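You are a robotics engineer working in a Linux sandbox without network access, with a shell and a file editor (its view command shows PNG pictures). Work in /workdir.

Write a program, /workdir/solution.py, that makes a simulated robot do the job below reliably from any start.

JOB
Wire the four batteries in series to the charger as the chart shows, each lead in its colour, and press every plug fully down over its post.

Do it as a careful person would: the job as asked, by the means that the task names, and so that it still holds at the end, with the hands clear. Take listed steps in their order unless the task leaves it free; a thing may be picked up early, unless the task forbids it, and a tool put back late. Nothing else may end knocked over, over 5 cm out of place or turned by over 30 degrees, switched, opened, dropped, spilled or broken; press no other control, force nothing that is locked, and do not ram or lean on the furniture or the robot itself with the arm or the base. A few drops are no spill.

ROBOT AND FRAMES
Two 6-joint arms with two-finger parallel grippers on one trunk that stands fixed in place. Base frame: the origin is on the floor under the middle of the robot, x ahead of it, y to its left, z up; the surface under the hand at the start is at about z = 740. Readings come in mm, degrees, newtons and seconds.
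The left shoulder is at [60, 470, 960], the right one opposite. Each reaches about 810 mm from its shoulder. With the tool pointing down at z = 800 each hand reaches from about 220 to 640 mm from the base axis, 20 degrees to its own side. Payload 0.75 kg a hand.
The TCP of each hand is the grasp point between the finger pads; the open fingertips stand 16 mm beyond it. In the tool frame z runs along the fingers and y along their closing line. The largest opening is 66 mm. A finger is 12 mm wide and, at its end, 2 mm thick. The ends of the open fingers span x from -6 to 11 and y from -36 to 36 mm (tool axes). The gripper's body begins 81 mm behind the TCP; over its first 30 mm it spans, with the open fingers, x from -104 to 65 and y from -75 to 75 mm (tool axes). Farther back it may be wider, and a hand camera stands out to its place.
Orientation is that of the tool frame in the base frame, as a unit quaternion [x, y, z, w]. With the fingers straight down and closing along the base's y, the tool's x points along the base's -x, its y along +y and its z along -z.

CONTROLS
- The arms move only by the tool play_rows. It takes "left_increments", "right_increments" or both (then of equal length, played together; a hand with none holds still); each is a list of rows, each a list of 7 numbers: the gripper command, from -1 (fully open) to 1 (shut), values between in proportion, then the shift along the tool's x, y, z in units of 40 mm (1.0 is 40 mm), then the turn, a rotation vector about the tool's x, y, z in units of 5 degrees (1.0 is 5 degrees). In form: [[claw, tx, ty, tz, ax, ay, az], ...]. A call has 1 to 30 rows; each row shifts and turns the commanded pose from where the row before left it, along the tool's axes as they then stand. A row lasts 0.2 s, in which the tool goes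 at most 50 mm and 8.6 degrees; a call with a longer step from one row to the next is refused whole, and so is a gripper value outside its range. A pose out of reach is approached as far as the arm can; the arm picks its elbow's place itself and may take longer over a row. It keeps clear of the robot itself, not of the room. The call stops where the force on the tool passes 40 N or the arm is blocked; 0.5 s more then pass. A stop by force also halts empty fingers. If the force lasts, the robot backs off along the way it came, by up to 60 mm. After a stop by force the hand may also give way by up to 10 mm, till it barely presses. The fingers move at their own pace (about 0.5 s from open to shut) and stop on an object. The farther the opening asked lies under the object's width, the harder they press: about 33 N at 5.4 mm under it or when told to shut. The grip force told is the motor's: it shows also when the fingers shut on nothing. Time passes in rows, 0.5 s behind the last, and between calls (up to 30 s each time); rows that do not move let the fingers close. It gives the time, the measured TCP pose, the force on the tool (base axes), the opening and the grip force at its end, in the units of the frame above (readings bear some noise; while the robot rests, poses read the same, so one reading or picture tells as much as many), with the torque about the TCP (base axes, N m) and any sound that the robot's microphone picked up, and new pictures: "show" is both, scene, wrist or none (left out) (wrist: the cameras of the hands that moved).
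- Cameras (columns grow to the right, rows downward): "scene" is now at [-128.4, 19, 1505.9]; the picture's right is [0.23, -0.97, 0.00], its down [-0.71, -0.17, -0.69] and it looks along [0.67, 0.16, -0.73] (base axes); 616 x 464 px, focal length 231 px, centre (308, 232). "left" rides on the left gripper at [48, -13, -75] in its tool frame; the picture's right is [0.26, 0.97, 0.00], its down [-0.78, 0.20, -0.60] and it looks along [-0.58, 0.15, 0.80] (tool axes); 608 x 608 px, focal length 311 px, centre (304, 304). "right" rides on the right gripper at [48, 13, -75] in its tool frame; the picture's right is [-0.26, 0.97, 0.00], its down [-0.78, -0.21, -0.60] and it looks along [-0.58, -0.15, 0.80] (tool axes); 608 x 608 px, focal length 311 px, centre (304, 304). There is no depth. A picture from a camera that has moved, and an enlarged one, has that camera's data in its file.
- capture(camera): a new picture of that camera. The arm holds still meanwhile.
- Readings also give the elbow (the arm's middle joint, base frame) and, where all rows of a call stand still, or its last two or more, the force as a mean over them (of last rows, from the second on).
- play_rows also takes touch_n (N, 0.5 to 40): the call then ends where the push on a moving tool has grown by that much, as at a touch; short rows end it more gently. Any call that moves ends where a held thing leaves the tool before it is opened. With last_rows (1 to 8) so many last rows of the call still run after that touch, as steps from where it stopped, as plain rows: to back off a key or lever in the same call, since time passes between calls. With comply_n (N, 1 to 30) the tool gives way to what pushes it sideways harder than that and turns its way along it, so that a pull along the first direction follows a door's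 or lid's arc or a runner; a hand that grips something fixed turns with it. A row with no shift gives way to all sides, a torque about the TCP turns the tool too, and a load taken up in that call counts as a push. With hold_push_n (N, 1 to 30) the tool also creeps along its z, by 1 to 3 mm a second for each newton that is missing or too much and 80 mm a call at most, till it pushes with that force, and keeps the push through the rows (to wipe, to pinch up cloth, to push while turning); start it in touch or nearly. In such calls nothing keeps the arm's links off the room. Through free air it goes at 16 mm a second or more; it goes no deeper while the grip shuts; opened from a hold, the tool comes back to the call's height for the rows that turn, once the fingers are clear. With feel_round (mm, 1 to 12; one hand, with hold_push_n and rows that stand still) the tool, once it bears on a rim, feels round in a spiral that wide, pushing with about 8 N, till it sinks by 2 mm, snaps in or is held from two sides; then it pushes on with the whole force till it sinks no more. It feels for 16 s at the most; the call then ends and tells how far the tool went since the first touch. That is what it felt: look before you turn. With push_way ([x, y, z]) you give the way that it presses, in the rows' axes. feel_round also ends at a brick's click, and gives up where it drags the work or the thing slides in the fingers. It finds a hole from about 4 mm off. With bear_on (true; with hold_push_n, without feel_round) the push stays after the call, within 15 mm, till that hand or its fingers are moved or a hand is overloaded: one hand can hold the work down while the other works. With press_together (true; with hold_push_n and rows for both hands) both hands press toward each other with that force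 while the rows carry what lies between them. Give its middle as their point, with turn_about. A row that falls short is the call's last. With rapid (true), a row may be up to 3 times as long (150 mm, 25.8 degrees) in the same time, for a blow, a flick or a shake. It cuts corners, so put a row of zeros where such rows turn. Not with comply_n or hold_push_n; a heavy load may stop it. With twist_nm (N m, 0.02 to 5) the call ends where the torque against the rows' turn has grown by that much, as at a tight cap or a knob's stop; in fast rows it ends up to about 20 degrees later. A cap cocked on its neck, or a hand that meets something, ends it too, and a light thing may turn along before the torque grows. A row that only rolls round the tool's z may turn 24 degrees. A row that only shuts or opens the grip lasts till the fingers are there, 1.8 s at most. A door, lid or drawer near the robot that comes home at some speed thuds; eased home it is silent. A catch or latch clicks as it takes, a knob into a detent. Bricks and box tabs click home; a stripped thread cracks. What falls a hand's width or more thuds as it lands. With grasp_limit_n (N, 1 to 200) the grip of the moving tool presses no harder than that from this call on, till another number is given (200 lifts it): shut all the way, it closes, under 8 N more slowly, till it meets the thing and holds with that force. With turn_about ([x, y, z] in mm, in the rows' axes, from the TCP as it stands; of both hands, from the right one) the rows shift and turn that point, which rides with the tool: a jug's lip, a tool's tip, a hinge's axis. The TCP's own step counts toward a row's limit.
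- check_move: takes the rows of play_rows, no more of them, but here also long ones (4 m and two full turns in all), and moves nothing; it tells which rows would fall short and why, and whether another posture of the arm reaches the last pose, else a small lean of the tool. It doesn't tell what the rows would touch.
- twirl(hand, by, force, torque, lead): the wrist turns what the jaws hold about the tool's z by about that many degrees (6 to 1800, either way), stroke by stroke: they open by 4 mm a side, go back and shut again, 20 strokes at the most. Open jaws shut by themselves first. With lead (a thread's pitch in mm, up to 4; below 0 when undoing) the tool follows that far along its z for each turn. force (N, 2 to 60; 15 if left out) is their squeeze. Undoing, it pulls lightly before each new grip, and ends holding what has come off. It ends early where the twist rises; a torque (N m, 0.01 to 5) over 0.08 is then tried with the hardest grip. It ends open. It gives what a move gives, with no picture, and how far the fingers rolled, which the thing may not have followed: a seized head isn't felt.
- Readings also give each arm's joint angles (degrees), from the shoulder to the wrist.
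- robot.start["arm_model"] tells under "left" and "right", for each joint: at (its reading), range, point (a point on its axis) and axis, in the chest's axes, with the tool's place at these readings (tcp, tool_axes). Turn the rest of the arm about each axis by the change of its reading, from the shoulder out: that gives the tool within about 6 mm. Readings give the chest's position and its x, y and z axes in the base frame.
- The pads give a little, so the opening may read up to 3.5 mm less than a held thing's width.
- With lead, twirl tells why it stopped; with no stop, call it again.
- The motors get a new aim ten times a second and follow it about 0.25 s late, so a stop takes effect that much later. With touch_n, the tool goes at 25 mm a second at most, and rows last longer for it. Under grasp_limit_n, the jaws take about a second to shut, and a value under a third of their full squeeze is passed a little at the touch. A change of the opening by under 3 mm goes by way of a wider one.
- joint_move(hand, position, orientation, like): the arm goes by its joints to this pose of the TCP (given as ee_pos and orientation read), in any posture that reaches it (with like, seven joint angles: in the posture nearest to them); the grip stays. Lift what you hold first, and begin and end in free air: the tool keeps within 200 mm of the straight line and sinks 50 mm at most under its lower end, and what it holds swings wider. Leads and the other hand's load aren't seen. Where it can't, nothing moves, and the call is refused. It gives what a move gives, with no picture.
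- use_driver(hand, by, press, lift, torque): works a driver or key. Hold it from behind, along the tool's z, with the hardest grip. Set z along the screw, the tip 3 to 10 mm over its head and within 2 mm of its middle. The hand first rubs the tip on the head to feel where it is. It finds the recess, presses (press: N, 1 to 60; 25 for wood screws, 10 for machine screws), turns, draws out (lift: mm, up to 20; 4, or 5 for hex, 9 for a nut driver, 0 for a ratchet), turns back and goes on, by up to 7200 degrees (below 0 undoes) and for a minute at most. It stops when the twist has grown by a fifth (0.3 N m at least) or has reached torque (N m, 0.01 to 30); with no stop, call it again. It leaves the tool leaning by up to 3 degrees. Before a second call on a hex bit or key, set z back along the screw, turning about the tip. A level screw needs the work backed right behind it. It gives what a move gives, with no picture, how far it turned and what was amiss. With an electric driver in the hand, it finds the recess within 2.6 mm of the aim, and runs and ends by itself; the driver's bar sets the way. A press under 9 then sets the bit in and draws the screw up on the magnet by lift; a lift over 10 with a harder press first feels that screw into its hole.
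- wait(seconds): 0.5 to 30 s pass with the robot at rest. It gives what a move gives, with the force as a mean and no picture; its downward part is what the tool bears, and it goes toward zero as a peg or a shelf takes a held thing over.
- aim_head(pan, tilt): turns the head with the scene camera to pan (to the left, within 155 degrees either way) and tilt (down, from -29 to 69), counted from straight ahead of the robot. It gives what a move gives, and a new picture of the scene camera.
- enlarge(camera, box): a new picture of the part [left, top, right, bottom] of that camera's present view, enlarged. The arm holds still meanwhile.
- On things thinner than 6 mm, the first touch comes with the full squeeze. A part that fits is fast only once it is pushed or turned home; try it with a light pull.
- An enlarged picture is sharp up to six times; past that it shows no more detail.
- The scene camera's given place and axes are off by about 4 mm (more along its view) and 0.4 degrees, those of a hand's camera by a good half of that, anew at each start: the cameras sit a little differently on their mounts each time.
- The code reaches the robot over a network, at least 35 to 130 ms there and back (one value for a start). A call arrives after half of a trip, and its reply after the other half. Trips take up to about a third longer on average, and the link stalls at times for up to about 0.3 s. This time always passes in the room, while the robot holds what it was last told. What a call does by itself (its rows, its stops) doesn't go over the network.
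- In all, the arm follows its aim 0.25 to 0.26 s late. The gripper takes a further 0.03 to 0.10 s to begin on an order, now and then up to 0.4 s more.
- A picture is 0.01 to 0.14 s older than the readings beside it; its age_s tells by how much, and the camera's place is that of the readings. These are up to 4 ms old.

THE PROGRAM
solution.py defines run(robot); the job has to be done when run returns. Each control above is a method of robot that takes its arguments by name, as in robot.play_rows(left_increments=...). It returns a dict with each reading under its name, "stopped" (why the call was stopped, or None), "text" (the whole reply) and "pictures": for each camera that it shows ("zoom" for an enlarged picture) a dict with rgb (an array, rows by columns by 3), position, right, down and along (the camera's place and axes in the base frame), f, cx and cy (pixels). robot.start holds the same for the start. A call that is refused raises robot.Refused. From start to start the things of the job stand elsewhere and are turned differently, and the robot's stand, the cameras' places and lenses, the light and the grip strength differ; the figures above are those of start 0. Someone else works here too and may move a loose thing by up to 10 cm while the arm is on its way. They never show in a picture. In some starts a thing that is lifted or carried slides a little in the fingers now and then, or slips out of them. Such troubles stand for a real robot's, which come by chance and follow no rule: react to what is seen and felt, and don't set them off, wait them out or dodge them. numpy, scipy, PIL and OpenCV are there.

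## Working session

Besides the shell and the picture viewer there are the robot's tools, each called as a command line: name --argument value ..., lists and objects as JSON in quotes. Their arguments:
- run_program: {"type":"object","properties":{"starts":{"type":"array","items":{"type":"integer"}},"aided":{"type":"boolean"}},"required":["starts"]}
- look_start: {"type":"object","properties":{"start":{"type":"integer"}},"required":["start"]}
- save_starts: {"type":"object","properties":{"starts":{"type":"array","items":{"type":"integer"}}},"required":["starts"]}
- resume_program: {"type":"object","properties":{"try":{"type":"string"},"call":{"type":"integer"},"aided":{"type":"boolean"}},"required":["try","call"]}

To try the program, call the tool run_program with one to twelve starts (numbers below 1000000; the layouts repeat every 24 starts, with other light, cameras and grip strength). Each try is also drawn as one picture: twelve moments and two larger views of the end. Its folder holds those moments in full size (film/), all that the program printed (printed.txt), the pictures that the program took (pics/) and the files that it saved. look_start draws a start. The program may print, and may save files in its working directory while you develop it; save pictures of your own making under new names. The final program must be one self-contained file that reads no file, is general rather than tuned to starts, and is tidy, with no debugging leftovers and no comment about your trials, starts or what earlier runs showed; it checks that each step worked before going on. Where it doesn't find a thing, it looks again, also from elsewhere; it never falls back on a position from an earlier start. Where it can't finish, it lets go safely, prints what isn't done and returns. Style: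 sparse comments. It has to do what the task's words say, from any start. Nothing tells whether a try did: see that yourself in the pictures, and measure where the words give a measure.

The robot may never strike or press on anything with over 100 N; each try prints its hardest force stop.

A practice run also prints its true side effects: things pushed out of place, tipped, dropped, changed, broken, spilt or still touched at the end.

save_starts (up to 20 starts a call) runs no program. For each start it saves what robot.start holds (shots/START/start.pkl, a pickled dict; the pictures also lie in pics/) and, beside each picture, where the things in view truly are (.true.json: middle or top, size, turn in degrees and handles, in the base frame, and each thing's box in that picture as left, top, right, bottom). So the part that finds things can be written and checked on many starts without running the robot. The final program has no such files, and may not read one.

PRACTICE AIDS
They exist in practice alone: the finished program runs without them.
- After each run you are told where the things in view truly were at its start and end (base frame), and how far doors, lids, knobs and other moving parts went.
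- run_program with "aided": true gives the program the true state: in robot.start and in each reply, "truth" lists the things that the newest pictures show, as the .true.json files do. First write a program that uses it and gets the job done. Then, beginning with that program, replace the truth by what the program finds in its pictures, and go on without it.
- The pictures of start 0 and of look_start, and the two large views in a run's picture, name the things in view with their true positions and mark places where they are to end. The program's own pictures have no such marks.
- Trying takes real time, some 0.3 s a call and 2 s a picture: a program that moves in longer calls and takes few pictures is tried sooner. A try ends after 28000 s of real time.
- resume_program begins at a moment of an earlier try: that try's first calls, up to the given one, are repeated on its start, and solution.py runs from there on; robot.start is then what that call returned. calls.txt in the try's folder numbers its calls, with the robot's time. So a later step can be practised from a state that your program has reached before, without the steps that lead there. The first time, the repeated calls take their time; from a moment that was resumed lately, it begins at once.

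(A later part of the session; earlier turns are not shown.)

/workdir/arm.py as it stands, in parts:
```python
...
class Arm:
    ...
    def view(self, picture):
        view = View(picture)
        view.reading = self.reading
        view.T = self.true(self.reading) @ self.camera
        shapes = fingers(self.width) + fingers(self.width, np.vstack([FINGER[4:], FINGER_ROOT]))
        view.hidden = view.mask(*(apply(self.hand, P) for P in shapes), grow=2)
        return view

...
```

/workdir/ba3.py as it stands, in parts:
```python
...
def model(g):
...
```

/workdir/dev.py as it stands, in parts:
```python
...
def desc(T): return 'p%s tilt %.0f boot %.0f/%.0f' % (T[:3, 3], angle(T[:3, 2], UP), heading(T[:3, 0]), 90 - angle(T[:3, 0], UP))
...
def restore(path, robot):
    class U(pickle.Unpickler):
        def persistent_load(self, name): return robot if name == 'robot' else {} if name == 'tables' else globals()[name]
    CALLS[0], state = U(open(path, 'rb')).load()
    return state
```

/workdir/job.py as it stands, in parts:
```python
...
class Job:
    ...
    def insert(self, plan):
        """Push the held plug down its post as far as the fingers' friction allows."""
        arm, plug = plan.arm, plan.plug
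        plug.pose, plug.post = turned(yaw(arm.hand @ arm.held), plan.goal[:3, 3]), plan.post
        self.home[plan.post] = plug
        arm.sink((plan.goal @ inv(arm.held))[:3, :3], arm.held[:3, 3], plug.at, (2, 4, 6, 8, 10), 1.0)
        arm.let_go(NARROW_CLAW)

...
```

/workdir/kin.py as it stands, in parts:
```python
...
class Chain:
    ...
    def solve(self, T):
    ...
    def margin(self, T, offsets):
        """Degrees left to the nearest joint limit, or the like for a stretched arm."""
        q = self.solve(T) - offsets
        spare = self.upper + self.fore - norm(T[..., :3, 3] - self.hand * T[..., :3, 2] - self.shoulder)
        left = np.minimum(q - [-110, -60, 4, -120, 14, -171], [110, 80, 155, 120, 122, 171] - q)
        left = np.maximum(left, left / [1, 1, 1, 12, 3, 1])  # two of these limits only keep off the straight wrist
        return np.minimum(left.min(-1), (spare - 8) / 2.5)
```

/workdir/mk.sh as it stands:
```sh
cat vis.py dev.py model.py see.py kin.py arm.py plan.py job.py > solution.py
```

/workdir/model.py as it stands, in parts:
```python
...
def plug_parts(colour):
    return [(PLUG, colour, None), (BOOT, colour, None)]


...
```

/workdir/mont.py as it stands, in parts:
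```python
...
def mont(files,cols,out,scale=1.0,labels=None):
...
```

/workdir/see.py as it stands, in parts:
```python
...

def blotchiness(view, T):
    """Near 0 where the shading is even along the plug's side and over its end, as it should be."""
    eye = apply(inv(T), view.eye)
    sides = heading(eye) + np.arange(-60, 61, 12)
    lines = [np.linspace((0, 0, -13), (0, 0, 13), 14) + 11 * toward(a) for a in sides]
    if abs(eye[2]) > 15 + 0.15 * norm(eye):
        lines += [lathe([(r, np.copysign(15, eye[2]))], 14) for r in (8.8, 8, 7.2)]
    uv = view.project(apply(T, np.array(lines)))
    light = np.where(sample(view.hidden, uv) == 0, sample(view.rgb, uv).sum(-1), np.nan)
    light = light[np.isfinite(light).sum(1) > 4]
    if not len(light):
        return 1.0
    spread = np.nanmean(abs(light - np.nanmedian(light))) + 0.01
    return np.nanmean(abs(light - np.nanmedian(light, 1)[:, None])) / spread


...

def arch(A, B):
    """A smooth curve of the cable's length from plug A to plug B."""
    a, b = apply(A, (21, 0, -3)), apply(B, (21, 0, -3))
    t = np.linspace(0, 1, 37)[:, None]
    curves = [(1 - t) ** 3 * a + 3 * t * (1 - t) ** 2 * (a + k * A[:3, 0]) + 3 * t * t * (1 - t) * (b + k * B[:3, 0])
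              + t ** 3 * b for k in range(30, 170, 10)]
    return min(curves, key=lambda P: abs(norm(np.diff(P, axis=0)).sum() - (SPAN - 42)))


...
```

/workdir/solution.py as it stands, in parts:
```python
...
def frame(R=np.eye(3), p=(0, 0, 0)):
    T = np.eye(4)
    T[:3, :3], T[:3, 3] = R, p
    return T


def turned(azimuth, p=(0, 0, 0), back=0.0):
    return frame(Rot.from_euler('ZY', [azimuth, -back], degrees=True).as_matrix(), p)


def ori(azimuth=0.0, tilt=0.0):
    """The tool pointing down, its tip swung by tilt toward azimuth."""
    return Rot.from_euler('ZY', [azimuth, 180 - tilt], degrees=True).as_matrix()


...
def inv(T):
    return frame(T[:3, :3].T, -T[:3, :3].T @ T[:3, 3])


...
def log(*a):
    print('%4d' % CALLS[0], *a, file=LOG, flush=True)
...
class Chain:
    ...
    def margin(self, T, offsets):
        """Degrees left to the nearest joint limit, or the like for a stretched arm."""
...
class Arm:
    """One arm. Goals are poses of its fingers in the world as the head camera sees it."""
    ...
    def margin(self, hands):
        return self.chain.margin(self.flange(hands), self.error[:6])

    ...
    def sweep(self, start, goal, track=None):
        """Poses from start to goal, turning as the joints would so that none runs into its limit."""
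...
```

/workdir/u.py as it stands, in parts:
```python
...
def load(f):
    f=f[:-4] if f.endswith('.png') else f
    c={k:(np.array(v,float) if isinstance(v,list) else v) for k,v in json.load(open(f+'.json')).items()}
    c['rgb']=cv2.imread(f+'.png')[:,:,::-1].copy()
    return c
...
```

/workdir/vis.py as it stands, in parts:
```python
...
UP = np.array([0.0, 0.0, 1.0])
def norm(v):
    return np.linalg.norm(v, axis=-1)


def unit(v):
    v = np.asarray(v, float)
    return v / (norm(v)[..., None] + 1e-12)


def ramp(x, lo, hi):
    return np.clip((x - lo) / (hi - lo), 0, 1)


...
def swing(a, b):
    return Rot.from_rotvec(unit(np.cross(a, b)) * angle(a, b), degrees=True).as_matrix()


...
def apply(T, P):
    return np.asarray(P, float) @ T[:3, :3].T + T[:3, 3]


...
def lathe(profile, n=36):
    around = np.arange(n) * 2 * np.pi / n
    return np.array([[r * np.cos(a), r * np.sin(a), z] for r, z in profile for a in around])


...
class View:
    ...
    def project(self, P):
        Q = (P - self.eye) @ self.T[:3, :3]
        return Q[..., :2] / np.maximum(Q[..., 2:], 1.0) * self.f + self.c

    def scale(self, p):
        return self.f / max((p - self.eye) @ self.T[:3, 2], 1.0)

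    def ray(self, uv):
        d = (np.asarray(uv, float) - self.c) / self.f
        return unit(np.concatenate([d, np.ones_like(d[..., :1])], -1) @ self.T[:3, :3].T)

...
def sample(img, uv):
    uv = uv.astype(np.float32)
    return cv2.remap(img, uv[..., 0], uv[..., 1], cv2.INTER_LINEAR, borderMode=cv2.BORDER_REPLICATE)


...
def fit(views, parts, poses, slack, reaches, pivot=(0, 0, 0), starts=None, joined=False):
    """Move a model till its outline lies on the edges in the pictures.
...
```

```bash
cd /workdir && cat > expE.py <<'E'

def run(robot):
    import re
    rng = np.random.default_rng(1)
    arm = Arm(robot, 'left')
    robot.play_rows(right_increments=[[-1, 0, -1, 0, 0, 0, 0]] * 8)
    out = []
    while len(out) < 130:
        az, tilt = rng.uniform(-120, 90), rng.uniform(0, 70)
        R = ori(az, tilt) @ turned(rng.uniform(-180, 180))[:3, :3]
        w = np.array([320, rng.uniform(-120, 330), rng.uniform(820, 1200)])
        Ts = [frame(R, w - [10 * i, 0, 0] + R[:, 2] * arm.chain.hand) for i in range(24)]
        m = arm.chain.margin(np.array(Ts), 0)
        if m[:18].min() < 3 or Ts[0][2, 3] < 740: continue
        path = arm.sweep(arm.hand, Ts[0] @ arm.tips)
        path = [path[int(k)] @ inv(arm.tips) for k in np.linspace(0, len(path) - 1, 7)[1:-1]] + Ts
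        rows, last = [], arm.reading
        for S in path:
            D = inv(last) @ S; last = S
            rows.append([-1.0, *map(float, D[:3, 3] / 40), *map(float, Rot.from_matrix(D[:3, :3]).as_rotvec(degrees=True) / 5)])
        try: text = robot.check_move(left_increments=rows)['text']
        except robot.Refused as e: log('refused', e); continue
        out.append((np.array(Ts), text))
    pickle.dump(out, open('probe.pkl', 'wb'))
E
sh mk.sh && cat expE.py >> solution.py
```

```text
(no output)
```

run_program --starts '[26]'

```text
start 26: the program ran to its end; ended at 12 s after 131 calls; force stops 0; side effects: none; picture: runs/030_start26/film.png
truly, at the start (base frame, mm): red lead middle [447.0, 259.0, 746.0]; red plug middle [448.0, 365.0, 755.0], turned -93.0 degrees; red plug middle [437.0, 154.0, 755.0], turned 87.0 degrees; yellow lead middle [318.0, 140.0, 746.0]; yellow plug middle [334.0, 244.0, 755.0], turned -96.0 degrees; yellow plug middle [310.0, 35.0, 755.0], turned 84.0 degrees; yellow lead middle [419.0, 45.0, 746.0]; yellow plug middle [392.0, 147.0, 755.0], turned -77.0 degrees; yellow plug middle [438.0, -59.0, 755.0], turned 103.0 degrees; yellow lead middle [370.0, -77.0, 746.0]; yellow plug middle [376.0, 28.0, 755.0], turned -91.0 degrees; yellow plug middle [374.0, -183.0, 755.0], turned 89.0 degrees; black lead middle [449.0, -339.0, 746.0]; black plug middle [384.0, -256.0, 755.0], turned -55.0 degrees; black plug middle [506.0, -428.0, 755.0], turned 125.0 degrees
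truly, at the end (base frame, mm): red lead middle [447.0, 259.0, 746.0]; red plug middle [448.0, 365.0, 755.0], turned -93.0 degrees; red plug middle [437.0, 154.0, 755.0], turned 87.0 degrees; yellow lead middle [318.0, 140.0, 746.0]; yellow plug middle [334.0, 244.0, 755.0], turned -96.0 degrees; yellow plug middle [310.0, 35.0, 755.0], turned 84.0 degrees; yellow lead middle [419.0, 45.0, 746.0]; yellow plug middle [392.0, 147.0, 755.0], turned -77.0 degrees; yellow plug middle [438.0, -59.0, 755.0], turned 103.0 degrees; yellow lead middle [370.0, -77.0, 746.0]; yellow plug middle [376.0, 28.0, 755.0], turned -91.0 degrees; yellow plug middle [374.0, -183.0, 755.0], turned 89.0 degrees; black lead middle [449.0, -339.0, 746.0]; black plug middle [384.0, -256.0, 755.0], turned -55.0 degrees; black plug middle [506.0, -428.0, 755.0], turned 125.0 degrees
```

```bash
cd /workdir && python3 - <<'E'
import pickle,glob
o=pickle.load(open(glob.glob('runs/030*/probe.pkl')[0],'rb'))
for T,t in o[:4]: print(t[:600]);print()
E
```

```text
left hand would fall short: row 19, 20, 21, 22, 23, 24, 25, 26, 27, 28, 29 (row 19: the arm would meet the robot's body; short by 4.0 mm and 0.0 degrees; no clear posture reaches the last pose from here)

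every row is in reach

every row is in reach

every row is in reach
```

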